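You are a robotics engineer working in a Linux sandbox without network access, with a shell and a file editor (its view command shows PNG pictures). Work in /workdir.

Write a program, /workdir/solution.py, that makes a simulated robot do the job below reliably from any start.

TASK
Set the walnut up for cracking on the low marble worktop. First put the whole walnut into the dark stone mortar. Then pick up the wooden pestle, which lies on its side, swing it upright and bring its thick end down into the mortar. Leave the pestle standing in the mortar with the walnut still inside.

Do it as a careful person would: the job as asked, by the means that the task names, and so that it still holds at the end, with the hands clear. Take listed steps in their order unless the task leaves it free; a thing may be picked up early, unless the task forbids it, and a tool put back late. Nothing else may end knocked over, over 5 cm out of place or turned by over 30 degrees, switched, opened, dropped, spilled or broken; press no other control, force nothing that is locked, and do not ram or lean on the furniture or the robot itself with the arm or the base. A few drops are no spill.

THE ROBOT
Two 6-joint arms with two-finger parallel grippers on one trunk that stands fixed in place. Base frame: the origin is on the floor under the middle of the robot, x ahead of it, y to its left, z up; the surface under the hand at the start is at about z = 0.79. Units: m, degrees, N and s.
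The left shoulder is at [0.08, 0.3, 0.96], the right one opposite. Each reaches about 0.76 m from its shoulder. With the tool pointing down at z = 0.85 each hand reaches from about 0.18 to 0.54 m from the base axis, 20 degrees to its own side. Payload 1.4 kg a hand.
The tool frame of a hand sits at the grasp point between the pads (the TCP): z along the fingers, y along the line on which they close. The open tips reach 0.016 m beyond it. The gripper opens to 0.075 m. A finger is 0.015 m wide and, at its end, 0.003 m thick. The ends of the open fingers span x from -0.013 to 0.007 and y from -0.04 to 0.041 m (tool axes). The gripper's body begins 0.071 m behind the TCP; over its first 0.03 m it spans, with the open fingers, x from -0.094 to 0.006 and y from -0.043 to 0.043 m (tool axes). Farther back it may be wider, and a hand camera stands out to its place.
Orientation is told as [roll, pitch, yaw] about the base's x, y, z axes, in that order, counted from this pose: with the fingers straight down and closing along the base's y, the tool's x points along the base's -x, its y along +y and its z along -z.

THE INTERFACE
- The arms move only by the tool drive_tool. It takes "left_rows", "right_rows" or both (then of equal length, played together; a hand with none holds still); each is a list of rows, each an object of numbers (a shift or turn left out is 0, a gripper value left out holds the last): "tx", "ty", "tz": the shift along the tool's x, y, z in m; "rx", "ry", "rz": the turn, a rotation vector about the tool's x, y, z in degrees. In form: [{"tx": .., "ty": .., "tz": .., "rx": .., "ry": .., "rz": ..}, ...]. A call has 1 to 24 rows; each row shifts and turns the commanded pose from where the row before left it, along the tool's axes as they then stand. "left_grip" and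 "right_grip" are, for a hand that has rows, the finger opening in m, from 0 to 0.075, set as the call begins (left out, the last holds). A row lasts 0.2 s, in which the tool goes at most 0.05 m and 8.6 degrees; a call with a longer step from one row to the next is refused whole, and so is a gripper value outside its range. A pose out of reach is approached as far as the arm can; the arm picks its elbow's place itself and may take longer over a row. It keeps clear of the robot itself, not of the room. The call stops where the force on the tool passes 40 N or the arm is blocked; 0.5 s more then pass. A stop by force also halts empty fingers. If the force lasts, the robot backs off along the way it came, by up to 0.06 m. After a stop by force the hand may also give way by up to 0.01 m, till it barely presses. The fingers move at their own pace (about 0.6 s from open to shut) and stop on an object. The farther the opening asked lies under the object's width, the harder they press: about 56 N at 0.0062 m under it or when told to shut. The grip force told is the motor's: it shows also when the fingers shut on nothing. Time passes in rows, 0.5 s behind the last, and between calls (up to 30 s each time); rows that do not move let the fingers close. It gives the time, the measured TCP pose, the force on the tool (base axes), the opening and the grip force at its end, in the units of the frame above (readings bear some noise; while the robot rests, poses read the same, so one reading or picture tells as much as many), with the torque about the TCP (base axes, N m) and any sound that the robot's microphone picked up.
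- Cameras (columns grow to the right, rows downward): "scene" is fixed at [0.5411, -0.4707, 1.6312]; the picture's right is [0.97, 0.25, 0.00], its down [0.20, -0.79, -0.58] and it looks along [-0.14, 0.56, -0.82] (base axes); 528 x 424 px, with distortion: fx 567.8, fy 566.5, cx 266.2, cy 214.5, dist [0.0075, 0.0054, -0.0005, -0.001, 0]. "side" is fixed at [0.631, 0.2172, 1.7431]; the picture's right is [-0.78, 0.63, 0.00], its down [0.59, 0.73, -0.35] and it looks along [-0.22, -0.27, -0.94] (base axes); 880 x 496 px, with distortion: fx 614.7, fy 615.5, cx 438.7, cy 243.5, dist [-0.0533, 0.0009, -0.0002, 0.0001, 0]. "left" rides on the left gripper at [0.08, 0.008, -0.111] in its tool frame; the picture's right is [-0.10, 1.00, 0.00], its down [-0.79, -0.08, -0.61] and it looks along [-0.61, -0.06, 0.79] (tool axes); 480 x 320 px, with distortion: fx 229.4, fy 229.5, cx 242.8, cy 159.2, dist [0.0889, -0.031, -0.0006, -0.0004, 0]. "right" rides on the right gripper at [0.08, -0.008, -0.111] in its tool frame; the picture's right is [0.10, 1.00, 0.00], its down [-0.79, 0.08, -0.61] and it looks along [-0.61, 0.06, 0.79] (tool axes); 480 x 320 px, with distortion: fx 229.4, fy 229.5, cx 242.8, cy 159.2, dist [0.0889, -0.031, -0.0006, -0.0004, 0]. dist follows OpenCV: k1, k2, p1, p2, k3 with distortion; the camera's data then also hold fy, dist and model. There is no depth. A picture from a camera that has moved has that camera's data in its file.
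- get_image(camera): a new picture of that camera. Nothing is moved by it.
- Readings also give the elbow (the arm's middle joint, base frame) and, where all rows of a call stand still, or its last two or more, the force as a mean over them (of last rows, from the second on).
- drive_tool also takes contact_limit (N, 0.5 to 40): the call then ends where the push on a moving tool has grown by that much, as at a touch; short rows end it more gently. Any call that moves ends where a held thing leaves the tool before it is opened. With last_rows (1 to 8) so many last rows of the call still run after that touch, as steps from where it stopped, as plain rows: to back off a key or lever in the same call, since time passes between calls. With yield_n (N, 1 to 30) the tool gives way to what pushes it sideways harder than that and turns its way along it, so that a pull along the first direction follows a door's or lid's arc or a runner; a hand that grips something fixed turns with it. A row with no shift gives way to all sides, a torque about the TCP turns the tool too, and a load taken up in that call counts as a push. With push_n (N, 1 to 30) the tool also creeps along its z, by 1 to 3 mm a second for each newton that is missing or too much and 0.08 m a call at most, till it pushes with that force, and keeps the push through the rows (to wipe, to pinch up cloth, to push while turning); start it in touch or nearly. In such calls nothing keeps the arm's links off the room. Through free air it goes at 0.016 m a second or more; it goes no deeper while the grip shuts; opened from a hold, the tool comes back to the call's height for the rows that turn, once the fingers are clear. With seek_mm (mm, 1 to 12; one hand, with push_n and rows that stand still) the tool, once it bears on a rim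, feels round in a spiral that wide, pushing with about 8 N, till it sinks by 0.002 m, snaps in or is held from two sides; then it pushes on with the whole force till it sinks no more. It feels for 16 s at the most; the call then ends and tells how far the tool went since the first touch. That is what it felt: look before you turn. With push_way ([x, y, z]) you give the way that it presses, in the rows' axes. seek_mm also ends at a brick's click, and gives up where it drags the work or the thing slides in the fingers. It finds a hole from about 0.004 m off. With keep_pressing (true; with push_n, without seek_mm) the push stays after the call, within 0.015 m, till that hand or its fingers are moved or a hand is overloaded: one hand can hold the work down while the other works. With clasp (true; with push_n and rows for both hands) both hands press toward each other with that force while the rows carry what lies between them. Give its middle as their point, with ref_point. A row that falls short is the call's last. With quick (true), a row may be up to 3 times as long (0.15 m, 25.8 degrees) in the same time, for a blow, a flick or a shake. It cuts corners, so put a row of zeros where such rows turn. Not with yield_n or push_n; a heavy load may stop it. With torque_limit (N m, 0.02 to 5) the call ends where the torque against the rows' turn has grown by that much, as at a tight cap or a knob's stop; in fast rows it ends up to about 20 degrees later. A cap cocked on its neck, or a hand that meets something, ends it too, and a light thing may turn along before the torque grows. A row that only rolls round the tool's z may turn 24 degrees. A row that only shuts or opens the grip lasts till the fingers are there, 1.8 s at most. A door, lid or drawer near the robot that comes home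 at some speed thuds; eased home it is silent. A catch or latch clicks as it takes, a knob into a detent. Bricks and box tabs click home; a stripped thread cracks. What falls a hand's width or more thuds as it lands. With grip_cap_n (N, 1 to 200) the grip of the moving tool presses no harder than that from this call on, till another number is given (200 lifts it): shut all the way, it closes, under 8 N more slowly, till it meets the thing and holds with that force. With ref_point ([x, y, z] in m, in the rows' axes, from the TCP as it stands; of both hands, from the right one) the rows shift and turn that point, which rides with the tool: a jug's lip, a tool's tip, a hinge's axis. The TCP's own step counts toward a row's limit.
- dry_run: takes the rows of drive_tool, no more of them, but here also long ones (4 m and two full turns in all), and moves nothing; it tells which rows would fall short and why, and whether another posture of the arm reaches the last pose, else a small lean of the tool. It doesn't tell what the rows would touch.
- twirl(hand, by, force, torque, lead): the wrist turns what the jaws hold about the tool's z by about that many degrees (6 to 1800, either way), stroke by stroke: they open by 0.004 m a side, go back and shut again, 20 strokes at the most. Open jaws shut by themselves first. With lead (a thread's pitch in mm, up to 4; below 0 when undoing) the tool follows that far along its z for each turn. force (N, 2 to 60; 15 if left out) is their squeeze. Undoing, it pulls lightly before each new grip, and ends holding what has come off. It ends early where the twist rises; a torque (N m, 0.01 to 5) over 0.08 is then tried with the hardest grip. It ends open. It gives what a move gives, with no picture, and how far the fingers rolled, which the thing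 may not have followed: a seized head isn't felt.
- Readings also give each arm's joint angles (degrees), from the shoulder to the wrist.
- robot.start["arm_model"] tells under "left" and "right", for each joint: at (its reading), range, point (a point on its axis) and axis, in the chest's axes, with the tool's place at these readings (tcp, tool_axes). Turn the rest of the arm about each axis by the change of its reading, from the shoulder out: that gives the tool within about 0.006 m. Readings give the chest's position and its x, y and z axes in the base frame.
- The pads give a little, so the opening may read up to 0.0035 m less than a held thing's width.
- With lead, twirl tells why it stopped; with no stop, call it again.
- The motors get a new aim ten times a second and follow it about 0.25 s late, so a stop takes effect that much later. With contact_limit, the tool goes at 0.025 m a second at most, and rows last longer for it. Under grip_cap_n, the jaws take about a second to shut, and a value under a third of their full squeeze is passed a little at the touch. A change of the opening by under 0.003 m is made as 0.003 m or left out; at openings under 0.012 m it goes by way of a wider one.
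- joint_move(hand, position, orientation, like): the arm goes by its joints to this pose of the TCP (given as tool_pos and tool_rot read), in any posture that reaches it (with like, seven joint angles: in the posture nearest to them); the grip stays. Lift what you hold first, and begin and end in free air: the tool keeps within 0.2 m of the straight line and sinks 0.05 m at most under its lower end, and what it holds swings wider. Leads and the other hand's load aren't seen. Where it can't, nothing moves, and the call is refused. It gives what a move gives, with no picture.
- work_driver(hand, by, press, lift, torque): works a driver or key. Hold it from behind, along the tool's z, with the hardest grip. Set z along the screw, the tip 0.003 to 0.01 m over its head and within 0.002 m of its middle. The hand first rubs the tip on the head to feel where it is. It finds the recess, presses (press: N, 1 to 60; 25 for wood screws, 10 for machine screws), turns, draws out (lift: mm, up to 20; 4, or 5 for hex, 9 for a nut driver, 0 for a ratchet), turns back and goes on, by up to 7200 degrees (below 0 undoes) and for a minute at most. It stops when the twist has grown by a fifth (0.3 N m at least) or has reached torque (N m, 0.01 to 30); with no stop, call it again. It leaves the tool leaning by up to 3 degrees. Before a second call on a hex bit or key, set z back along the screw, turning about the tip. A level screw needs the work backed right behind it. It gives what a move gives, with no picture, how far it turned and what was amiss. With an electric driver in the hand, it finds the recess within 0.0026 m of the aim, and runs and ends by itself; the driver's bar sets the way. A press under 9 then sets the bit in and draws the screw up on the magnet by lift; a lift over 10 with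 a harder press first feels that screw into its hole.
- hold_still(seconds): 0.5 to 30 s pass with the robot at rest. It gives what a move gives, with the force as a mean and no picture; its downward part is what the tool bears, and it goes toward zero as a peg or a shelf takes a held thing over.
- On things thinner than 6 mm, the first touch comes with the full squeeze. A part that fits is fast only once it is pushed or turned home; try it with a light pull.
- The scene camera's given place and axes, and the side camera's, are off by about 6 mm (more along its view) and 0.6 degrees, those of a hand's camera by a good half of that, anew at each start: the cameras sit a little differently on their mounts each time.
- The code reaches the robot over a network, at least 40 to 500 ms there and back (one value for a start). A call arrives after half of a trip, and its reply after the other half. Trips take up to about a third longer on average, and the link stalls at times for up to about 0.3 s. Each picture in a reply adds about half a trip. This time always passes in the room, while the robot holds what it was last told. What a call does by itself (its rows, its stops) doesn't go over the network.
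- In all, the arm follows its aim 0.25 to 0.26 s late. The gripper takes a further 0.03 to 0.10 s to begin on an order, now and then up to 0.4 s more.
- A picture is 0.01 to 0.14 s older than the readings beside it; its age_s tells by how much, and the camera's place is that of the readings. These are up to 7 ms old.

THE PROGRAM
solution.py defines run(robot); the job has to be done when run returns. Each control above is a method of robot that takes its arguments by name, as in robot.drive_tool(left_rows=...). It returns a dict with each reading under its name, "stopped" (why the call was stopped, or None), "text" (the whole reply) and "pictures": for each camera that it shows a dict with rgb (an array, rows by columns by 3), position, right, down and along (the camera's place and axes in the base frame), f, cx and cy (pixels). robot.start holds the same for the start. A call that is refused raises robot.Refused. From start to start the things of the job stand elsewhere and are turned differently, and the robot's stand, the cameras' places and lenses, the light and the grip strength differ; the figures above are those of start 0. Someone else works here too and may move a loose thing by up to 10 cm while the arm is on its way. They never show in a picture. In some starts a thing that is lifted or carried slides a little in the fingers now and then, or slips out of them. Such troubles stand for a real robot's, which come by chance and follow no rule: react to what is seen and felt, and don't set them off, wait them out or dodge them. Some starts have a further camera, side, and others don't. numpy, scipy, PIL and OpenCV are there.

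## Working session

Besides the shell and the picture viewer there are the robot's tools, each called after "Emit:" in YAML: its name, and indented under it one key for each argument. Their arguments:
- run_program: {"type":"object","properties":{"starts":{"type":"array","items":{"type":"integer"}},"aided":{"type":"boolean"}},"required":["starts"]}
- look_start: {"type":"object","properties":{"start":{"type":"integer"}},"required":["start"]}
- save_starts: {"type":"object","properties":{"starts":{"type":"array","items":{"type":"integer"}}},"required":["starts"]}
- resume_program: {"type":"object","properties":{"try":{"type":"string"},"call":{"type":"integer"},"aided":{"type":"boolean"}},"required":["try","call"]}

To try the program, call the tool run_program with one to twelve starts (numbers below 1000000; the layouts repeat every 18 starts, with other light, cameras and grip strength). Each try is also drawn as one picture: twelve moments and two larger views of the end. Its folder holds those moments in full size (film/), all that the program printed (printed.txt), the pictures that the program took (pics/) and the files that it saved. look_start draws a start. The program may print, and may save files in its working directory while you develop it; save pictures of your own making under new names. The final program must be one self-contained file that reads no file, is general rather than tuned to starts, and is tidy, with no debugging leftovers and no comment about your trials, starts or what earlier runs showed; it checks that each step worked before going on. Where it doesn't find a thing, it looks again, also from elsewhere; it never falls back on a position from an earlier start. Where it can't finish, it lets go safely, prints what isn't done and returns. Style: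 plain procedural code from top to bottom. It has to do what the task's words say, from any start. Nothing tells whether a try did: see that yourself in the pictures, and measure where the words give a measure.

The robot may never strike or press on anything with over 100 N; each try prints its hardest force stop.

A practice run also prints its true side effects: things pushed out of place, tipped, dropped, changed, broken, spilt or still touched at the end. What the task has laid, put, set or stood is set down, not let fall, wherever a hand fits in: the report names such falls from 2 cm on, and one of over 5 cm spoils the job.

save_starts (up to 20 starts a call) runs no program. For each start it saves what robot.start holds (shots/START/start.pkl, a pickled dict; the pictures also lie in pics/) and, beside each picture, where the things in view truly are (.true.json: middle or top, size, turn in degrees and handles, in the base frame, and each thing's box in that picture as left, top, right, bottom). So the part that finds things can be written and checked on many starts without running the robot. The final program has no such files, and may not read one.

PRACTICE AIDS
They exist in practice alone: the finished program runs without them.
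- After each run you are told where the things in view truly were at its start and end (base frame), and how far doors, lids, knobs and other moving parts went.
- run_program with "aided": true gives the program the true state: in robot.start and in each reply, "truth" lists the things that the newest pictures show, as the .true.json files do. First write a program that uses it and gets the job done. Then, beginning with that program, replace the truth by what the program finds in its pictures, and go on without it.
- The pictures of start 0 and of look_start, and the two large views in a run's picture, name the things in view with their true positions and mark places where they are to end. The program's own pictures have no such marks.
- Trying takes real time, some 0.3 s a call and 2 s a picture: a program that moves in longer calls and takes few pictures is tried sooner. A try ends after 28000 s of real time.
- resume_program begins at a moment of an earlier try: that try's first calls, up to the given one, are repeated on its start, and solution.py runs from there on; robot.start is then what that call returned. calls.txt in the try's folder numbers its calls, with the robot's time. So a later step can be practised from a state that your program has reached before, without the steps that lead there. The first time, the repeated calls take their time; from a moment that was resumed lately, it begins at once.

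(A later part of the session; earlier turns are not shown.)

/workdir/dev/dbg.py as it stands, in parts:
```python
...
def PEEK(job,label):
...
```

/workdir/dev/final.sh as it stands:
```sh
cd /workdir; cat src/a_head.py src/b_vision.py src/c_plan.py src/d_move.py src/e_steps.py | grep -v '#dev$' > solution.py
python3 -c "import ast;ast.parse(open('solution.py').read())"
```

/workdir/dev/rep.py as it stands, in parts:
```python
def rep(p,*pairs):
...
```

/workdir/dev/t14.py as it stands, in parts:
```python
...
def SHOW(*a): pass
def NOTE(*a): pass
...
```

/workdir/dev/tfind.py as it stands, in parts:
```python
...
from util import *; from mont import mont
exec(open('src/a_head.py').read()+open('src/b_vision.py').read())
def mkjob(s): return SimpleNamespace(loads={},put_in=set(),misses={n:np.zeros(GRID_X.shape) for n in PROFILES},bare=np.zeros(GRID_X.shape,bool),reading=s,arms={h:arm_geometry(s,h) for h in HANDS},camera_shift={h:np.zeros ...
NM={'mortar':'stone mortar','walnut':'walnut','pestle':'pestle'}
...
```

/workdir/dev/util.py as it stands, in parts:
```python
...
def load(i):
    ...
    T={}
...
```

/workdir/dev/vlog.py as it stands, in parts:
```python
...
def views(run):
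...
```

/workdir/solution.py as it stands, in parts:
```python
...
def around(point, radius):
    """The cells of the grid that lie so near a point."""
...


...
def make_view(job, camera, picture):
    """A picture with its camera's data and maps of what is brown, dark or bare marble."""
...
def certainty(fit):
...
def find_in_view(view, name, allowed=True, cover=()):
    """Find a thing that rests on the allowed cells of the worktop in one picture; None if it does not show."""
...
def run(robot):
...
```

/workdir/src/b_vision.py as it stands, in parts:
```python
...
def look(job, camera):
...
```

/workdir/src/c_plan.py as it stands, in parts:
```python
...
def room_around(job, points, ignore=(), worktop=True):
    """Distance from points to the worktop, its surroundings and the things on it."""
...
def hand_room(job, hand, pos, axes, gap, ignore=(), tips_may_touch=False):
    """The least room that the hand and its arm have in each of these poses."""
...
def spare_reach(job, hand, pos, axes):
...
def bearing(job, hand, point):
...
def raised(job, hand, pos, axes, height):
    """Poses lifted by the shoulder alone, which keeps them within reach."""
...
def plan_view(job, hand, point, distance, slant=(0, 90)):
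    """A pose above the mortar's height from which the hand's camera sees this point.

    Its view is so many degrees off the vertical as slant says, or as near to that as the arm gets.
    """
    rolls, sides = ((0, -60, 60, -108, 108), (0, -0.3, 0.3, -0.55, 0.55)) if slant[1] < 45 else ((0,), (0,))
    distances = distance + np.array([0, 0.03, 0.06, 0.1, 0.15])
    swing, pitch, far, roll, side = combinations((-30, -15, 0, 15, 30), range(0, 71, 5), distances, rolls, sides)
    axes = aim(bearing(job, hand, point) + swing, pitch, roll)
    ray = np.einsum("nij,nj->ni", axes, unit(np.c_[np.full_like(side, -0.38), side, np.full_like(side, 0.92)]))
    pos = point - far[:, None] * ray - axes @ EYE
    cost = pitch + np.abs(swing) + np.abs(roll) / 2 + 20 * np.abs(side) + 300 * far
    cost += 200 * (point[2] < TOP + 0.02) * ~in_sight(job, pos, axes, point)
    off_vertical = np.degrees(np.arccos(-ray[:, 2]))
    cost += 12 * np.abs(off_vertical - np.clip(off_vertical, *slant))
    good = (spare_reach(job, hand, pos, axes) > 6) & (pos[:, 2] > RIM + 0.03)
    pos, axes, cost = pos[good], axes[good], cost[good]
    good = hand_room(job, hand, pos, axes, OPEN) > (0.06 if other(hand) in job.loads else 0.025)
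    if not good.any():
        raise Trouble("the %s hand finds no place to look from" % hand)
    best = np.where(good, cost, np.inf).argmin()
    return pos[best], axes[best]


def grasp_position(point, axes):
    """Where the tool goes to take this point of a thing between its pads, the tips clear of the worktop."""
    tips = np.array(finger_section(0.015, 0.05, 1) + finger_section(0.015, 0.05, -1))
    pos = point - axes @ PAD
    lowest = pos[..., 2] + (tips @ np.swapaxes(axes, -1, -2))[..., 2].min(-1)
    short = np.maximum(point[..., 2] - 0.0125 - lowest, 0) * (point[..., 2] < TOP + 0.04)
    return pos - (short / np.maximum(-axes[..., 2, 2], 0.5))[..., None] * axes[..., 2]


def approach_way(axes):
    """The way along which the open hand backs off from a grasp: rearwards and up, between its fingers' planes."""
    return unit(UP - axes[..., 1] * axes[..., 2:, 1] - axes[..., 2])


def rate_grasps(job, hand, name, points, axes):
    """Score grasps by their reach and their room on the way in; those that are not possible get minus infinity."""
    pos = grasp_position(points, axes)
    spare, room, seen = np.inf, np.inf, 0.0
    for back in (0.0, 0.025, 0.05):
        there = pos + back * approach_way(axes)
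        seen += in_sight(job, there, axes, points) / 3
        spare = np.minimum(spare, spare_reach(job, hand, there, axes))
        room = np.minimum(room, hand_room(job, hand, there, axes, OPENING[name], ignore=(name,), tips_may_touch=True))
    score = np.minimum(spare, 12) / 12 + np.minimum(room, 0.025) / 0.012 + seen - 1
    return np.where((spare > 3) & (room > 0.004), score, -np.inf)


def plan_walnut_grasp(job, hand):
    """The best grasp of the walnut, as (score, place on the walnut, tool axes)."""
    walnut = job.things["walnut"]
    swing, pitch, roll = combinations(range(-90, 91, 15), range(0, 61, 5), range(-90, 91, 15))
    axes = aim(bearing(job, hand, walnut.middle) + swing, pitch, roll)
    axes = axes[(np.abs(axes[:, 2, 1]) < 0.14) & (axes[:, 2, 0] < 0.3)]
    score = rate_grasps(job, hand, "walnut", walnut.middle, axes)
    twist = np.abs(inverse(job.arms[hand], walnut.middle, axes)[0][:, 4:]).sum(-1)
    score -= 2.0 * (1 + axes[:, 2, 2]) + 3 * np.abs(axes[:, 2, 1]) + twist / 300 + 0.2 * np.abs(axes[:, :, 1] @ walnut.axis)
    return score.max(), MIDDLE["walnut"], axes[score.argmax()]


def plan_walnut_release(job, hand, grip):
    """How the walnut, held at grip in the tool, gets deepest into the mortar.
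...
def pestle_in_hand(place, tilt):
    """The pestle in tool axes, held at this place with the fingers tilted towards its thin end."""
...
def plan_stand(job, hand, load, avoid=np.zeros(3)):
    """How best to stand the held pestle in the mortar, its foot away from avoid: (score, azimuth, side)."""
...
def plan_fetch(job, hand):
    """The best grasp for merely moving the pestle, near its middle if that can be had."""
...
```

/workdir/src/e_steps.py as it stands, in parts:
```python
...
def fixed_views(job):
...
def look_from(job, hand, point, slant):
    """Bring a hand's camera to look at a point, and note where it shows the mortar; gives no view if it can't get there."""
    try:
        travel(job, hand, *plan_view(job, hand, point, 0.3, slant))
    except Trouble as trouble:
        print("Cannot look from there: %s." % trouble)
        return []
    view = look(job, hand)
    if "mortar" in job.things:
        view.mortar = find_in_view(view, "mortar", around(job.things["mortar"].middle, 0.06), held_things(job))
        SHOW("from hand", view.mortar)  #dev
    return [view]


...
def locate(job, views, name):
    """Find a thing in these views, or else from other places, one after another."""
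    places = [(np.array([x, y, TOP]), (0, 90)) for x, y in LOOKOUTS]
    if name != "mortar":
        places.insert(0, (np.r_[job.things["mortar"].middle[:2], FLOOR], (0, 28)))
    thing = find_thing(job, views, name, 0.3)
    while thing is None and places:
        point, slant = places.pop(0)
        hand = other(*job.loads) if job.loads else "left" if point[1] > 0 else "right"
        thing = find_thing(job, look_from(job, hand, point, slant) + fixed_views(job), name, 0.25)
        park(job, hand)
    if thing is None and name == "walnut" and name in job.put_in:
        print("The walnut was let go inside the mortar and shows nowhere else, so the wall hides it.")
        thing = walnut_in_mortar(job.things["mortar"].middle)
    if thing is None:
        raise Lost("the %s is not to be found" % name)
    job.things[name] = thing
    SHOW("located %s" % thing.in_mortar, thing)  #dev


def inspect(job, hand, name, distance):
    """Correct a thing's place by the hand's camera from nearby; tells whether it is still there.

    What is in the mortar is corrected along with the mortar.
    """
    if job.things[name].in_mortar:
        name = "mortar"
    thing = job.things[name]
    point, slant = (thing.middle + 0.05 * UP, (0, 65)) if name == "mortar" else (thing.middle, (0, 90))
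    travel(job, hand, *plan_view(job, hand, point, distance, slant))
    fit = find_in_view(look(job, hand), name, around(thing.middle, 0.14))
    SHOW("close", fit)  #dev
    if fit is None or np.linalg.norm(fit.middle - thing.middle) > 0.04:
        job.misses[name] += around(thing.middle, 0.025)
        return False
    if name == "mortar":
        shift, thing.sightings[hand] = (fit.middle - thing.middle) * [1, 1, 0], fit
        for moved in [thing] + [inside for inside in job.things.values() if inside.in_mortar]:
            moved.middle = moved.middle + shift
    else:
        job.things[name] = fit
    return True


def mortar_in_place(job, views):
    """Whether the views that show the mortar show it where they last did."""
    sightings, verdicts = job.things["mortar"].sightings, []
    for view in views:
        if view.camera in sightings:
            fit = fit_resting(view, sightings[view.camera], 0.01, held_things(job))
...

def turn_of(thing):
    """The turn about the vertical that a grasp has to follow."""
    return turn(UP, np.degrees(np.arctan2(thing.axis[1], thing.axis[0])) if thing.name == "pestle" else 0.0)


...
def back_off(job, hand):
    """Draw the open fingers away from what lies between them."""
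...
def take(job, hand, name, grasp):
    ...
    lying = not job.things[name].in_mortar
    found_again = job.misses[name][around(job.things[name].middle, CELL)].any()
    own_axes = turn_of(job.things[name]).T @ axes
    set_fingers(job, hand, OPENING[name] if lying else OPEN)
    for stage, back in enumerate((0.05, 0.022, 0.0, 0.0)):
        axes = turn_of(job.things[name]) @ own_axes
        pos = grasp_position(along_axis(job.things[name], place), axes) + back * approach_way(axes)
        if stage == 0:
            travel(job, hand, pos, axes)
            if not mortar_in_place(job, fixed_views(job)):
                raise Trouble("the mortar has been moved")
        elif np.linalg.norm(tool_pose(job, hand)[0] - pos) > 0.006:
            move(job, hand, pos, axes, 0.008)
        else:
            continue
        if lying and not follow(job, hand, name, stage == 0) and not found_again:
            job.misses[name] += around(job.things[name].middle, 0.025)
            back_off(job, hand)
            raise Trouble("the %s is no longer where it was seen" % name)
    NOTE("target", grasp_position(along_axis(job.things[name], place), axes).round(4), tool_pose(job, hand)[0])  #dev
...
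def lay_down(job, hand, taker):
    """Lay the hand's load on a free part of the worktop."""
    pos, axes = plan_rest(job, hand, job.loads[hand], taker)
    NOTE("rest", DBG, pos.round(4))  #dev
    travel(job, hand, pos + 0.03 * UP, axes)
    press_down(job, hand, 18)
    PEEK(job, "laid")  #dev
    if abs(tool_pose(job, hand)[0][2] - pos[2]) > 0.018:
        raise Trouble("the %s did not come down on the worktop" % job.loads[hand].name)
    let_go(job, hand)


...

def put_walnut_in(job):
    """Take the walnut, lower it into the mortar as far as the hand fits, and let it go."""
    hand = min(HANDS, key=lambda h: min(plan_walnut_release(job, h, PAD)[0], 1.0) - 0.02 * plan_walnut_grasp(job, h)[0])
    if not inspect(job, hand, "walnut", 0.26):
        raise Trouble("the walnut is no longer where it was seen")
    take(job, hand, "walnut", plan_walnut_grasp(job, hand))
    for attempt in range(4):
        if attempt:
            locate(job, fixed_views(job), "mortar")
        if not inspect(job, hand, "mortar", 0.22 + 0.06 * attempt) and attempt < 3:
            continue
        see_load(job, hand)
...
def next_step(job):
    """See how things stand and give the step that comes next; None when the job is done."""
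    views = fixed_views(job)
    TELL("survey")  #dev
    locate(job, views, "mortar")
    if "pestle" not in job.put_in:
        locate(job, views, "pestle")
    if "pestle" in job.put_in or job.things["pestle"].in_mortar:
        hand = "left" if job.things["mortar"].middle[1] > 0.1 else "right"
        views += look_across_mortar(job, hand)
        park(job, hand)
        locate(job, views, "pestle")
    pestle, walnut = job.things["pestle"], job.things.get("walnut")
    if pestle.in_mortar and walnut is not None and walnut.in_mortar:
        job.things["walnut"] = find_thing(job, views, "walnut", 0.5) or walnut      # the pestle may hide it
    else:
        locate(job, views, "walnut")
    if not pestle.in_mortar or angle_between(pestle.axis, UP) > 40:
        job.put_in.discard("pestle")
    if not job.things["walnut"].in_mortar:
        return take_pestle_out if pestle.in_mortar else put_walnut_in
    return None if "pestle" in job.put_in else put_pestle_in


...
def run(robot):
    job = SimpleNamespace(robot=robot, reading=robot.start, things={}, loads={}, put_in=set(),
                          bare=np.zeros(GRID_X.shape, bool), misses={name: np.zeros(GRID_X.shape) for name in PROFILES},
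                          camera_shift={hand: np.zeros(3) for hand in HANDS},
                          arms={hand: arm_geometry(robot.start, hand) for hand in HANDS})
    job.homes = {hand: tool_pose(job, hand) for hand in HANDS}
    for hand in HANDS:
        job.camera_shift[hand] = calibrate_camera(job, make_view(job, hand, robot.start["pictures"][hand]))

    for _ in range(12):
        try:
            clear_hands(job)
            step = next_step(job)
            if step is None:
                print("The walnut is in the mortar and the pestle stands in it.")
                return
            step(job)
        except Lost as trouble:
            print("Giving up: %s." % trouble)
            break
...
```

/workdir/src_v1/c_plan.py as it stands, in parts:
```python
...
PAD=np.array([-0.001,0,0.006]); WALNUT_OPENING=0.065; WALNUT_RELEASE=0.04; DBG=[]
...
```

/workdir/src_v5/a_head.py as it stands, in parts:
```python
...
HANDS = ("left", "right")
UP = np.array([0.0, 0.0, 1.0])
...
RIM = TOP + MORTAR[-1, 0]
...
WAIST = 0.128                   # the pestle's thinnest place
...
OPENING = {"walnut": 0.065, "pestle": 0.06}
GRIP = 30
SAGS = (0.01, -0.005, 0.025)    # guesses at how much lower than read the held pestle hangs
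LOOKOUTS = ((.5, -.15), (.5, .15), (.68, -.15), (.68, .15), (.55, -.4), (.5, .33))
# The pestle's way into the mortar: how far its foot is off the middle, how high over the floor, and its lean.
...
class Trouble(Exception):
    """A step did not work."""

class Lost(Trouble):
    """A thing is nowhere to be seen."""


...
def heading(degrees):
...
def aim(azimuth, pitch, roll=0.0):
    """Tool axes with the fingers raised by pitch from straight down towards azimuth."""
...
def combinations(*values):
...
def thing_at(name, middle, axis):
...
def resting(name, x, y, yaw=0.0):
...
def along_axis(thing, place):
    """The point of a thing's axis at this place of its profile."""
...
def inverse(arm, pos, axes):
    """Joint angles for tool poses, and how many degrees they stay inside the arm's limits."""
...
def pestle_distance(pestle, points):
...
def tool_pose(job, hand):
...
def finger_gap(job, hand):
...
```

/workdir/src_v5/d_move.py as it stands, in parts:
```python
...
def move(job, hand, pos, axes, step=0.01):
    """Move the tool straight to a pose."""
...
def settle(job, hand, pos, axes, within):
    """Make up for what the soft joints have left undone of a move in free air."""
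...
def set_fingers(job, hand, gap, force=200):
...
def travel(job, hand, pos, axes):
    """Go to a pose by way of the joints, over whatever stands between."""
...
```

```bash
cd /workdir; cat > dev/t31.py <<'E'
import sys; sys.path.insert(0,'dev')
from tfind import *
exec(open('src/c_plan.py').read())
from multiprocessing import Pool
from collections import Counter
s,T=load(0); job=mkjob(s)
L=[{n:np.array(load(i)[1][NM[n]]['centre'][:2]) for n in NM} for i in range(18)]
def wide(job,hand):
    walnut=job.things['walnut']
    swing,pitch,roll=combinations(range(-135,136,15),range(0,61,5),range(-105,106,15))
    axes=aim(bearing(job,hand,walnut.middle)+swing,pitch,roll)
    axes=axes[(np.abs(axes[:,2,1])<0.3)&(axes[:,2,0]<0.3)]
    axes=axes[spare_reach(job,hand,walnut.middle,axes)>3]
    if not len(axes): return -np.inf
    return rate_grasps(job,hand,'walnut',walnut.middle,axes).max()
def one(k):
    rng=np.random.default_rng(k); P=dict(L[k%18]); n=('mortar','walnut','pestle')[(k//18)%3]
    P[n]=P[n]+rng.uniform(.04,.1)*heading(rng.uniform(0,360))[:2]
    job.things={m:resting(m,*P[m]) for m in P}
    if np.linalg.norm(P['mortar']-P['walnut'])<.075 or pestle_distance(job.things['pestle'],job.things['mortar'].middle*[1,1,0]+[0,0,.806])<.06: return None
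    if P['mortar'][0]<.38 or P['walnut'][0]<.33: return None
    rel={h:plan_walnut_release(job,h,PAD)[0]<np.inf for h in HANDS}; g0={h:plan_walnut_grasp(job,h)[0]>-np.inf for h in HANDS}
    res='ok' if any(rel[h] and g0[h] for h in HANDS) else None
    if res is None:
        g1={h:wide(job,h)>-np.inf for h in HANDS}
        res='norelease' if not any(rel.values()) else 'wide' if any(rel[h] and g1[h] for h in HANDS) else 'handover' if any(g1.values()) else 'nograsp'
    st=any(plan_stand(job,h,pestle_in_hand(WAIST,0))[0]>-np.inf for h in HANDS); f=any(plan_fetch(job,h)[0]>-np.inf for h in HANDS)
    return n,res,st,f,k%18,P['mortar'].round(3),P['walnut'].round(3),P['pestle'].round(3)
if __name__=='__main__':
    R=[r for r in Pool(2).map(one,range(18*3*int(sys.argv[1]))) if r]
    for k,v in sorted(Counter(r[:4] for r in R).items()): print(k,v)
    for r in R:
        if r[1] not in('ok',) or not r[2] or not r[3]: print(*r)
E
time python3 dev/t31.py 24
```

```text
('mortar', 'nograsp', True, True) 2
('mortar', 'norelease', False, True) 4
('mortar', 'ok', False, True) 7
('mortar', 'ok', True, False) 4
('mortar', 'ok', True, True) 384
('mortar', 'wide', True, True) 6
('pestle', 'ok', True, False) 3
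('pestle', 'ok', True, True) 412
('walnut', 'nograsp', True, True) 5
('walnut', 'ok', True, True) 399
('walnut', 'wide', True, True) 3
mortar wide True True 2 [ 0.524 -0.033] [ 0.612 -0.102] [0.55 0.15]
mortar ok False True 4 [ 0.798 -0.016] [ 0.459 -0.133] [0.6 0.2]
pestle ok True False 8 [ 0.472 -0.039] [ 0.443 -0.266] [0.607 0.022]
mortar ok False True 4 [ 0.781 -0.015] [ 0.459 -0.133] [0.6 0.2]
mortar ok False True 12 [ 0.785 -0.011] [ 0.643 -0.239] [0.6 0.1]
walnut nograsp True True 1 [ 0.67 -0.04] [ 0.712 -0.139] [0.6  0.15]
mortar ok True False 8 [0.528 0.021] [ 0.443 -0.266] [0.55 0.1 ]
walnut nograsp True True 1 [ 0.67 -0.04] [ 0.723 -0.117] [0.6  0.15]
walnut nograsp True True 1 [ 0.67 -0.04] [ 0.725 -0.127] [0.6  0.15]
walnut wide True True 2 [ 0.441 -0.042] [ 0.543 -0.058] [0.55 0.15]
mortar wide True True 1 [ 0.601 -0.075] [ 0.649 -0.169] [0.6  0.15]
mortar wide True True 1 [ 0.62  -0.076] [ 0.649 -0.169] [0.6  0.15]
walnut nograsp True True 17 [ 0.471 -0.015] [ 0.589 -0.016] [0.55 0.2 ]
mortar nograsp True True 2 [ 0.519 -0.102] [ 0.612 -0.102] [0.55 0.15]
mortar ok False True 4 [ 0.799 -0.017] [ 0.459 -0.133] [0.6 0.2]
mortar norelease False True 4 [0.853 0.009] [ 0.459 -0.133] [0.6 0.2]
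mortar nograsp True True 17 [ 0.5   -0.093] [ 0.595 -0.103] [0.55 0.2 ]
mortar norelease False True 4 [0.832 0.048] [ 0.459 -0.133] [0.6 0.2]
mortar wide True True 17 [ 0.502 -0.046] [ 0.595 -0.103] [0.55 0.2 ]
walnut nograsp True True 17 [ 0.471 -0.015] [ 0.565 -0.013] [0.55 0.2 ]
mortar wide True True 1 [ 0.602 -0.095] [ 0.649 -0.169] [0.6  0.15]
mortar ok False True 4 [0.811 0.068] [ 0.459 -0.133] [0.6 0.2]
mortar ok True False 11 [0.6   0.007] [ 0.644 -0.238] [0.6 0.1]
walnut wide True True 1 [ 0.67 -0.04] [ 0.697 -0.116] [0.6  0.15]
pestle ok True False 8 [ 0.472 -0.039] [ 0.443 -0.266] [0.498 0.047]
mortar ok False True 4 [0.816 0.048] [ 0.459 -0.133] [0.6 0.2]
walnut wide True True 17 [ 0.471 -0.015] [ 0.561 -0.059] [0.55 0.2 ]
mortar ok False True 4 [0.809 0.033] [ 0.459 -0.133] [0.6 0.2]
mortar wide True True 0 [ 0.527 -0.071] [ 0.633 -0.116] [0.55 0.15]
mortar norelease False True 4 [0.841 0.053] [ 0.459 -0.133] [0.6 0.2]
pestle ok True False 0 [0.469 0.004] [ 0.633 -0.116] [0.469 0.098]
mortar norelease False True 4 [ 0.829 -0.03 ] [ 0.459 -0.133] [0.6 0.2]
mortar ok True False 7 [0.589 0.037] [ 0.47  -0.072] [0.6  0.15]
mortar ok True False 11 [0.604 0.024] [ 0.644 -0.238] [0.6 0.1]
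real	4m53.247s
user	9m1.795s
sys	0m34.350s
```

```bash
cd /workdir; ls src; diff -q solution.py runs/021_start172187/solution.py; cp -r src src_v6; cat > dev/t32.py <<'E'
# how well does the close look at the walnut give the mortar beside it?
import sys,glob,re; sys.path.insert(0,'dev')
from vlog import *
from multiprocessing import Pool
def one(run):
    V=views(run); txt=open(run+'/trace.txt').read(); m=re.search(r'close #(\d+) walnut',txt)
    if not m: return None
    e,job=V[int(m.group(1))]; n=int(re.search(r'start(\d+)',run).group(1))%18; T=load(n)[1]
    tm,tw=(np.array(T[NM[k]]['centre']) for k in('mortar','walnut'))
    v=make_view(job,e['camera'],e['picture']); g=find_in_view(v,'mortar',around(job.things['mortar'].middle,.14)); w=[f for f in e['fits'] if f[0]=='walnut'][0][1]
    old=np.linalg.norm((job.things['mortar'].middle-w-(tm-tw))[:2])
    return (run[5:],np.linalg.norm((tm-tw)[:2]),old)+((np.linalg.norm((g.middle-w-(tm-tw))[:2]),g.quality,g.seen,certainty(g)) if g else (np.nan,)*4)
if __name__=='__main__':
    R=[r for r in Pool(2).map(one,sorted(r[:-8] for r in glob.glob('runs/01[35678]*/log.pkl'))) if r]
    for r in sorted(R,key=lambda r:r[1]): print('%-18s'%r[0],np.round(np.array(r[1:4])*1e3),np.round(r[4:],2))
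E
python3 dev/t32.py
```

```text
a_head.py
b_vision.py
c_plan.py
d_move.py
e_steps.py
015_start40005     [116.   4.   7.] [0.75 0.71 0.49]
016_start274113    [116.  14.   6.] [0.75 0.75 0.51]
013_start19        [131.   5.   3.] [0.91 0.75 0.72]
017_start231301    [131.  10.   4.] [0.9  0.74 0.71]
015_start40013     [152.   4.  10.] [0.83 0.46 0.48]
017_start171010    [169.   7.   6.] [0.95 0.38 0.55]
015_start40011     [178.   4.  13.] [0.92 0.32 0.51]
016_start93417     [178.  11.  12.] [0.95 0.35 0.55]
015_start40012     [178.   4.   1.] [1.   0.38 0.6 ]
016_start152008    [178.   5.   1.] [1.   0.36 0.6 ]
016_start7342      [178.   6.   2.] [1.   0.39 0.62]
013_start20        [181.   4.  nan] [nan nan nan]
016_start366950    [181.   9.  nan] [nan nan nan]
017_start342002    [181.  11.  nan] [nan nan nan]
018_start342002    [181.  12.  nan] [nan nan nan]
015_start40003     [189.   5.  13.] [0.99 0.37 0.59]
016_start18205     [189.   2.  14.] [0.92 0.34 0.52]
016_start481237    [189.  18.   4.] [0.85 0.36 0.49]
016_start511       [189.  13.   4.] [1.   0.31 0.55]
016_start967075    [189.  16.   5.] [0.97 0.39 0.6 ]
017_start895506    [199.  15.   3.] [0.91 0.58 0.66]
013_start18        [203.   1.  nan] [nan nan nan]
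017_start120600    [203.  20.  nan] [nan nan nan]
015_start40008     [204.  12.   1.] [0.88 0.6  0.63]
016_start590664    [204.  10.   2.] [0.88 0.69 0.68]
018_start720012    [204.   8.   1.] [0.93 0.54 0.67]
013_start21        [210.   3.  nan] [nan nan nan]
017_start452703    [210.   5.  nan] [nan nan nan]
017_start281711    [210.  11.   9.] [0.85 0.67 0.66]
018_start540011    [210.   6.  11.] [0.86 0.71 0.7 ]
015_start40009     [214.  12.  nan] [nan nan nan]
016_start702391    [214.   9.  nan] [nan nan nan]
017_start60308     [229.   5.  10.] [0.99 0.45 0.66]
015_start40010     [242.   9.  nan] [nan nan nan]
017_start392414    [242.  17.  19.] [0.95 0.41 0.6 ]
018_start392414    [242.  17.  20.] [0.9  0.4  0.56]
013_start23        [254.  10.  nan] [nan nan nan]
017_start784805    [254.  20.  nan] [nan nan nan]
013_start22        [335.   3.  nan] [nan nan nan]
016_start845518    [335.   7.  nan] [nan nan nan]
017_start563404    [335.   7.  nan] [nan nan nan]
017_start674104    [335.   2.  nan] [nan nan nan]
018_start180004    [335.  14.  nan] [nan nan nan]
018_start360004    [335.   8.  nan] [nan nan nan]
018_start563404    [335.   7.  nan] [nan nan nan]
018_start674104    [335.   3.  nan] [nan nan nan]
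```

```bash
cd /workdir; python3 - <<'E'
import sys; sys.path.insert(0,'dev')
from rep import rep
rep('src/a_head.py',
("""GRIP = 30
""","""GRIP = 30
SLIDE = 0.04                    # so far the mortar may be slid, once, where it is in the way or out of reach
"""))
rep('src/c_plan.py',
("""    swing, pitch, roll = combinations(range(-90, 91, 15), range(0, 61, 5), range(-90, 91, 15))
    axes = aim(bearing(job, hand, walnut.middle) + swing, pitch, roll)
    axes = axes[(np.abs(axes[:, 2, 1]) < 0.14) & (axes[:, 2, 0] < 0.3)]
    score = rate_grasps(job, hand, "walnut", walnut.middle, axes)
    twist = np.abs(inverse(job.arms[hand], walnut.middle, axes)[0][:, 4:]).sum(-1)
    score -= 2.0 * (1 + axes[:, 2, 2]) + 3 * np.abs(axes[:, 2, 1]) + twist / 300 + 0.2 * np.abs(axes[:, :, 1] @ walnut.axis)
""","""    swing, pitch, roll = combinations(range(-120, 121, 15), range(0, 61, 5), range(-105, 106, 15))
    axes = aim(bearing(job, hand, walnut.middle) + swing, pitch, roll)
    axes = axes[(np.abs(axes[:, 2, 1]) < 0.25) & (axes[:, 2, 0] < 0.3)]
    score = rate_grasps(job, hand, "walnut", walnut.middle, axes)
    twist = np.abs(inverse(job.arms[hand], walnut.middle, axes)[0][:, 4:]).sum(-1)
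    askew = np.abs(axes[:, 2, 1])
    score -= 2.0 * (1 + axes[:, 2, 2]) + 3 * askew + (askew > 0.14) + twist / 300 + 0.2 * np.abs(axes[:, :, 1] @ walnut.axis)
"""),
("""    return pos[best], axes[best]
DBG = []  #dev""","""    return pos[best], axes[best]


def walnut_prospects(job, hand):
    \"\"\"How well a hand can take the walnut and get it into the mortar; minus infinity if it cannot.\"\"\"
    return plan_walnut_grasp(job, hand)[0] - 50 * plan_walnut_release(job, hand, PAD)[0]


def prospects(job):
    \"\"\"How well the hands can do what is still to do, as things stand; minus infinity if they cannot.\"\"\"
    score = max(plan_fetch(job, hand)[0] for hand in HANDS)
    score += max(plan_stand(job, hand, pestle_in_hand(WAIST, 0))[0] for hand in HANDS)
    if not job.things["walnut"].in_mortar:
        score += max(walnut_prospects(job, hand) for hand in HANDS)
    return score


def plan_slide(job):
    \"\"\"The shift of the mortar, neither into anything nor off the worktop, that gives the hands the best prospects.\"\"\"
    mortar = job.things["mortar"]
    carried = ["mortar"] + [name for name, thing in job.things.items() if thing.in_mortar]
    shifts, scores = SLIDE * heading(np.arange(0, 360, 30)), []
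    for shift in shifts:
        moved = thing_at("mortar", mortar.middle + shift, UP)
        free = room_around(job, along_axis(moved, 0.016), carried, worktop=False) > 0.055
        free &= (moved.middle[:2] >= np.minimum((0.42, -0.22), mortar.middle[:2])).all()
        imagined = SimpleNamespace(**{**vars(job), "things": {**job.things, "mortar": moved}})
        scores.append(prospects(imagined) if free else -np.inf)
    DBG[:] = np.round(scores, 1).tolist()  #dev
    if max(scores) == -np.inf:
        raise Impossible("the things stand so that the hands cannot get at them")
    return shifts[np.argmax(scores)]


def plan_pinch(job, hand, shift):
    \"\"\"The best pinch of the mortar's rim for sliding it by shift, as (score, tool position, tool axes).\"\"\"
    side, across, pitch = combinations(range(0, 360, 15), (-90, 90), range(0, 76, 5))
    axes = aim(side + across, pitch)
    pos = along_axis(job.things["mortar"], 0.102) + 0.058 * heading(side) - axes @ PAD
    places = [pos, pos + shift, pos + 0.04 * approach_way(axes)]
    spare = np.min([spare_reach(job, hand, place, axes) for place in places], 0)
    room = hand_room(job, hand, pos, axes, 0.04)
    score = np.where((spare > 3) & (room > 0.004), np.minimum(spare, 20) / 10 - pitch / 60, -np.inf)
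    best = score.argmax()
    DBG[:] = [float(x) for x in (side[best], across[best], pitch[best], spare[best].round(), room[best].round(3))]  #dev
    return score[best], pos[best], axes[best]
DBG = []  #dev"""))
rep('src/a_head.py',
('''class Lost(Trouble):
    """A thing is nowhere to be seen."""
''','''class Impossible(Trouble):
    """A thing is nowhere to be seen or cannot be got at."""
'''))
rep('src/e_steps.py',
("""        raise Lost("the %s is not""","""        raise Impossible("the %s is not"""),
("""        except Lost as trouble:""","""        except Impossible as trouble:"""),
("""    What is in the mortar is corrected along with the mortar.
""","""    What is in the mortar is corrected along with the mortar, and the mortar along with the walnut beside it.
"""),
("""    fit = find_in_view(look(job, hand), name, around(thing.middle, 0.14))
    SHOW("close", fit)  #dev
""","""    view = look(job, hand)
    fit = find_in_view(view, name, around(thing.middle, 0.14))
    SHOW("close", fit)  #dev
"""),
("""    else:
        job.things[name] = fit
    return True
""","""    else:
        job.things[name] = fit
    if name == "walnut":
        beside = find_in_view(view, "mortar", around(job.things["mortar"].middle, 0.14))
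        SHOW("beside", beside)  #dev
        if beside is not None and certainty(beside) > 0.4:
            job.things["mortar"].middle[:2] = beside.middle[:2]
    return True
"""),
("""def turn_of(thing):
""","""def approach(job, hand, pos, axes):
    \"\"\"Travel to a low pose by way of one above the mortar's height, and see at both that the mortar has not been moved.\"\"\"
    above = raised(job, hand, pos, axes, max(RIM + 0.045 - pos[2], 0.02))
    for pose in (above, (pos, axes)):
        travel(job, hand, *pose)
        if not mortar_in_place(job, fixed_views(job)):
            move(job, hand, *above)
            locate(job, fixed_views(job), "mortar")
            raise Trouble("the mortar has been moved")


def turn_of(thing):
"""),
("""            travel(job, hand, pos, axes)
            if not mortar_in_place(job, fixed_views(job)):
                raise Trouble("the mortar has been moved")
""","""            approach(job, hand, pos, axes)
"""),
("""    travel(job, hand, pos + 0.03 * UP, axes)
    press_down""","""    approach(job, hand, pos + 0.03 * UP, axes)
    press_down"""),
("""def put_walnut_in(job):
""","""def slide_mortar(job):
    \"\"\"Pinch the mortar's rim and slide it a little, so that the hands can get at everything.\"\"\"
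    shift = plan_slide(job)
    NOTE("slide", shift.round(3), DBG)  #dev
    hand = max(HANDS, key=lambda h: plan_pinch(job, h, shift)[0])
    if not inspect(job, hand, "mortar", 0.25):
        raise Trouble("the mortar is no longer where it was seen")
    score, pos, axes = plan_pinch(job, hand, shift)
    NOTE("pinch", hand, score, DBG, pos.round(4))  #dev
    if score == -np.inf:
        raise Impossible("the mortar is in the way or out of reach, and cannot be taken by its rim")
    set_fingers(job, hand, 0.04)
    approach(job, hand, pos + 0.04 * approach_way(axes), axes)
    move(job, hand, pos, axes, 0.008)
    settle(job, hand, pos, axes, within=0.005)
    set_fingers(job, hand, 0)
    PEEK(job, "pinched")  #dev
    job.mortar_slid = finger_gap(job, hand) > 0.003
    try:
        if job.mortar_slid:
            pos, axes = tool_pose(job, hand)
            move(job, hand, pos + shift, axes, 0.004)
            job.things["mortar"].middle += shift
            PEEK(job, "slid mortar")  #dev
    finally:
        set_fingers(job, hand, 0.04)
        back_off(job, hand)


def put_walnut_in(job):
"""),
("""    hand = min(HANDS, key=lambda h: min(plan_walnut_release(job, h, PAD)[0], 1.0) - 0.02 * plan_walnut_grasp(job, h)[0])
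""","""    hand = max(HANDS, key=lambda h: walnut_prospects(job, h))
"""),
("""    if not job.things["walnut"].in_mortar:
        return take_pestle_out if""","""    if not pestle.in_mortar and not job.mortar_slid and prospects(job) == -np.inf:
        return slide_mortar
    if not job.things["walnut"].in_mortar:
        return take_pestle_out if"""),
("""things={}, loads={}, put_in=set(),
""","""things={}, loads={}, put_in=set(), mortar_slid=False,
"""))
E
cat > dev/t33.py <<'E'
import sys; sys.path.insert(0,'dev')
from tfind import *
exec(open('src/c_plan.py').read())
s,T=load(0); job=mkjob(s)
cases=[((.527,-.11),(.595,-.103),(.55,.2)),((.499,-.062),(.595,-.103),(.55,.2)),((.524,-.033),(.612,-.102),(.55,.15)),((.798,-.016),(.459,-.133),(.6,.2)),((.781,-.015),(.459,-.133),(.6,.2)),((.785,-.011),(.643,-.239),(.6,.1)),
((.472,-.039),(.443,-.266),(.607,.022)),((.67,-.04),(.712,-.139),(.6,.15)),((.528,.021),(.443,-.266),(.55,.1)),((.67,-.04),(.723,-.117),(.6,.15)),((.441,-.042),(.543,-.058),(.55,.15)),((.601,-.075),(.649,-.169),(.6,.15)),((.62,-.076),(.649,-.169),(.6,.15)),
((.471,-.015),(.589,-.016),(.55,.2)),((.519,-.102),(.612,-.102),(.55,.15)),((.5,-.093),(.595,-.103),(.55,.2)),((.471,-.015),(.565,-.013),(.55,.2)),((.811,.068),(.459,-.133),(.6,.2)),((.6,.007),(.644,-.238),(.6,.1)),((.472,-.039),(.443,-.266),(.498,.047)),((.469,.004),(.633,-.116),(.469,.098)),((.589,.037),(.47,-.072),(.6,.15)),((.604,.024),(.644,-.238),(.6,.1)),((.829,-.03),(.459,-.133),(.6,.2))]
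for m,w,p in cases:
    job.things={'mortar':resting('mortar',*m),'walnut':resting('walnut',*w),'pestle':resting('pestle',*p)}
    t=time.time(); pr=prospects(job); t=time.time()-t
    if pr>-np.inf: print(m,w,p,'ok %.1f %.1fs'%(pr,t)); continue
    try: sh=plan_slide(job)
    except Impossible: print(m,w,p,'IMPOSSIBLE'); continue
    n=sum(np.isfinite(DBG)); out=[]
    for h in HANDS: sc=plan_pinch(job,h,sh)[0]; out.append((round(float(sc),1),list(DBG)))
    print(m,w,p,'slide',sh[:2].round(3),n,max(out))
E
time python3 dev/t33.py
```

```text
(0.527, -0.11) (0.595, -0.103) (0.55, 0.2) IMPOSSIBLE
(0.499, -0.062) (0.595, -0.103) (0.55, 0.2) ok -38.2 0.7s
(0.524, -0.033) (0.612, -0.102) (0.55, 0.15) ok -37.6 0.8s
(0.798, -0.016) (0.459, -0.133) (0.6, 0.2) slide [-0.035 -0.02 ] 4 (-inf, [0.0, -90.0, 0.0, -324.0, 0.015])
(0.781, -0.015) (0.459, -0.133) (0.6, 0.2) slide [-0.035 -0.02 ] 6 (-inf, [0.0, -90.0, 0.0, -309.0, 0.015])
(0.785, -0.011) (0.643, -0.239) (0.6, 0.1) slide [-0.035 -0.02 ] 6 (-inf, [0.0, -90.0, 0.0, -314.0, 0.015])
(0.472, -0.039) (0.443, -0.266) (0.607, 0.022) slide [-0.   -0.04] 6 (1.8, [135.0, -90.0, 15.0, 20.0, 0.016])
(0.67, -0.04) (0.712, -0.139) (0.6, 0.15) slide [-0.02   0.035] 8 (1.2, [120.0, -90.0, 50.0, 23.0, 0.015])
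(0.528, 0.021) (0.443, -0.266) (0.55, 0.1) slide [-0.035 -0.02 ] 6 (1.6, [75.0, -90.0, 25.0, 28.0, 0.016])
(0.67, -0.04) (0.723, -0.117) (0.6, 0.15) slide [0.   0.04] 5 (1.1, [120.0, -90.0, 55.0, 23.0, 0.011])
(0.441, -0.042) (0.543, -0.058) (0.55, 0.15) ok -37.9 0.8s
(0.601, -0.075) (0.649, -0.169) (0.6, 0.15) ok -37.5 0.7s
(0.62, -0.076) (0.649, -0.169) (0.6, 0.15) ok -37.8 0.7s
(0.471, -0.015) (0.589, -0.016) (0.55, 0.2) slide [-0.04  0.  ] 7 (1.7, [270.0, 90.0, 15.0, 20.0, 0.016])
(0.519, -0.102) (0.612, -0.102) (0.55, 0.15) slide [-0.035  0.02 ] 3 (1.7, [150.0, -90.0, 15.0, 20.0, 0.016])
(0.5, -0.093) (0.595, -0.103) (0.55, 0.2) slide [-0.035  0.02 ] 5 (1.8, [135.0, -90.0, 15.0, 22.0, 0.016])
(0.471, -0.015) (0.565, -0.013) (0.55, 0.2) slide [-0.04  0.  ] 6 (1.7, [270.0, 90.0, 15.0, 20.0, 0.016])
(0.811, 0.068) (0.459, -0.133) (0.6, 0.2) slide [-0.035  0.02 ] 4 (-inf, [0.0, -90.0, 0.0, -346.0, 0.015])
(0.6, 0.007) (0.644, -0.238) (0.6, 0.1) slide [-0.02  -0.035] 6 (1.3, [135.0, -90.0, 40.0, 28.0, 0.016])
(0.472, -0.039) (0.443, -0.266) (0.498, 0.047) slide [-0.04  0.  ] 6 (1.8, [135.0, -90.0, 15.0, 20.0, 0.016])
(0.469, 0.004) (0.633, -0.116) (0.469, 0.098) slide [-0.   -0.04] 9 (1.7, [135.0, -90.0, 20.0, 26.0, 0.016])
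(0.589, 0.037) (0.47, -0.072) (0.6, 0.15) slide [-0.   -0.04] 8 (1.4, [90.0, -90.0, 35.0, 23.0, 0.016])
(0.604, 0.024) (0.644, -0.238) (0.6, 0.1) slide [-0.   -0.04] 4 (1.3, [75.0, -90.0, 40.0, 20.0, 0.016])
(0.829, -0.03) (0.459, -0.133) (0.6, 0.2) IMPOSSIBLE
real	2m25.968s
user	2m15.268s
sys	0m10.018s
```

```bash
cd /workdir; python3 - <<'E'
import sys,re; sys.path.insert(0,'dev')
from rep import rep
rep('src/a_head.py',
('''class Impossible(Trouble):
    """A thing is nowhere to be seen or cannot be got at."""
''','''class Lost(Trouble):
    """A thing is nowhere to be seen."""
'''),
("""SLIDE = 0.04                    # so far the mortar may be slid, once, where it is in the way or out of reach
""","""SLIDE = 0.042                   # so far the mortar may be slid, once, where it is in the hands' way
"""))
s=open('src/c_plan.py').read()
s=s[:s.index('def plan_slide(job):')]+'''def plan_pinch(job, hand, shift):
    """The best pinch of the mortar's rim for sliding it by shift, as (score, tool position, tool axes)."""
    side, across, pitch = combinations(range(0, 360, 15), (-90, 90), range(0, 76, 5))
    axes = aim(side + across, pitch)
    pos = along_axis(job.things["mortar"], 0.102) + 0.058 * heading(side) - axes @ PAD
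    places = [pos, pos + shift, pos + 0.04 * approach_way(axes)]
    spare = np.min([spare_reach(job, hand, place, axes) for place in places], 0)
    room = hand_room(job, hand, pos, axes, 0.04)
    score = np.where((spare > 3) & (room > 0.004), np.minimum(spare, 20) / 10 - pitch / 60, -np.inf)
    best = score.argmax()
    DBG[:] = [float(x) for x in (side[best], across[best], pitch[best], spare[best].round(), room[best].round(3))]  #dev
    return score[best], pos[best], axes[best]


def plan_slide(job):
    """The hand and the shift of the mortar that give the best prospects; None if no shift helps."""
    mortar, best, plan = job.things["mortar"], -np.inf, None
    carried = ["mortar"] + [name for name, thing in job.things.items() if thing.in_mortar]
    for shift in SLIDE * heading(np.arange(0, 360, 20)):
        moved = thing_at("mortar", mortar.middle + shift, UP)
        on_worktop = (moved.middle[:2] >= np.minimum((0.42, -0.22), mortar.middle[:2])).all()
        if not on_worktop or room_around(job, along_axis(moved, 0.016), carried, worktop=False) < 0.055:
            continue
        score, hand = max((plan_pinch(job, hand, shift)[0], hand) for hand in HANDS)
        if score > -np.inf:
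            score += prospects(SimpleNamespace(**{**vars(job), "things": {**job.things, "mortar": moved}}))
        if score > best:
            best, plan = score, (hand, shift)
    return plan
DBG = []  #dev
'''
open('src/c_plan.py','w').write(s)
rep('src/e_steps.py',
("raise Impossible(\"the %s is not","raise Lost(\"the %s is not"),
("except Impossible as","except Lost as"),
("""def slide_mortar(job):
""","""def slide_mortar(job, hand, shift):
"""),
("""    shift = plan_slide(job)
    NOTE("slide", shift.round(3), DBG)  #dev
    hand = max(HANDS, key=lambda h: plan_pinch(job, h, shift)[0])
""","""    NOTE("slide", hand, shift.round(3))  #dev
"""),
("""        raise Impossible("the mortar is in the way or out of reach, and cannot be taken by its rim")
""","""        raise Trouble("the %s hand cannot get at the mortar's rim" % hand)
"""),
("""            move(job, hand, pos + shift, axes, 0.004)
""","""            move(job, hand, pos + shift, axes, 0.004)
            settle(job, hand, pos + shift, axes, within=0.008)
"""),
("""        return slide_mortar
""","""        slide = plan_slide(job)
        if slide is not None:
            return lambda job: slide_mortar(job, *slide)
"""))
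E
cat >> dev/dbg.py <<'E'
if 'awkward' in FLAGS:
    _next=next_step; AWK={}
    GOALS={(.471,-.015):(.50,-.093),(.441,-.042):(.519,-.102),(.472,-.039):(.528,.021),(.685,-.032):(.604,.02),(.469,.004):(.527,-.071),(.670,-.04):(.602,-.085)}
    def next_step(job):
        step=_next(job); m=job.things['mortar'].middle[:2]
        if 'goal' not in AWK: AWK['goal']=np.array(GOALS[min(GOALS,key=lambda k:np.linalg.norm(k-np.array(TRUTH['stone mortar']['centre'][:2])))]); AWK['n']=0
        d=np.r_[AWK['goal']-TRUTH['stone mortar']['centre'][:2],0]
        if AWK['n']<2 and np.linalg.norm(d)>.012:
            AWK['n']+=1; hand=max(HANDS,key=lambda h:plan_pinch(job,h,d)[0])
            def prelude(job):
                try: slide_mortar(job,hand,d)
                finally: job.mortar_slid=False
            NOTE('TROUBLE prelude',d.round(3)); return prelude
        AWK['n']=9
        return step
E
sed -i 's/^    try: sh=plan_slide(job)/    t=time.time(); pl=plan_slide(job)/; s/^    except Impossible: print(m,w,p,.IMPOSSIBLE.); continue/    print(m,w,p,pl and (pl[0],pl[1].round(3)),"%.0fs"%(time.time()-t)); continue/; s/^for m,w,p in cases:/for m,w,p in cases[:8]:/' dev/t33.py; python3 dev/t33.py; sh dev/build.sh awkward
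```

```text
(0.527, -0.11) (0.595, -0.103) (0.55, 0.2) None 6s
(0.499, -0.062) (0.595, -0.103) (0.55, 0.2) ok -38.2 0.6s
(0.524, -0.033) (0.612, -0.102) (0.55, 0.15) ok -37.6 0.6s
(0.798, -0.016) (0.459, -0.133) (0.6, 0.2) None 1s
(0.781, -0.015) (0.459, -0.133) (0.6, 0.2) None 1s
(0.785, -0.011) (0.643, -0.239) (0.6, 0.1) None 1s
(0.472, -0.039) (0.443, -0.266) (0.607, 0.022) ('right', array([-0.021, -0.036,  0.   ])) 8s
(0.67, -0.04) (0.712, -0.139) (0.6, 0.15) ('right', array([-0.021,  0.036,  0.   ])) 10s
```

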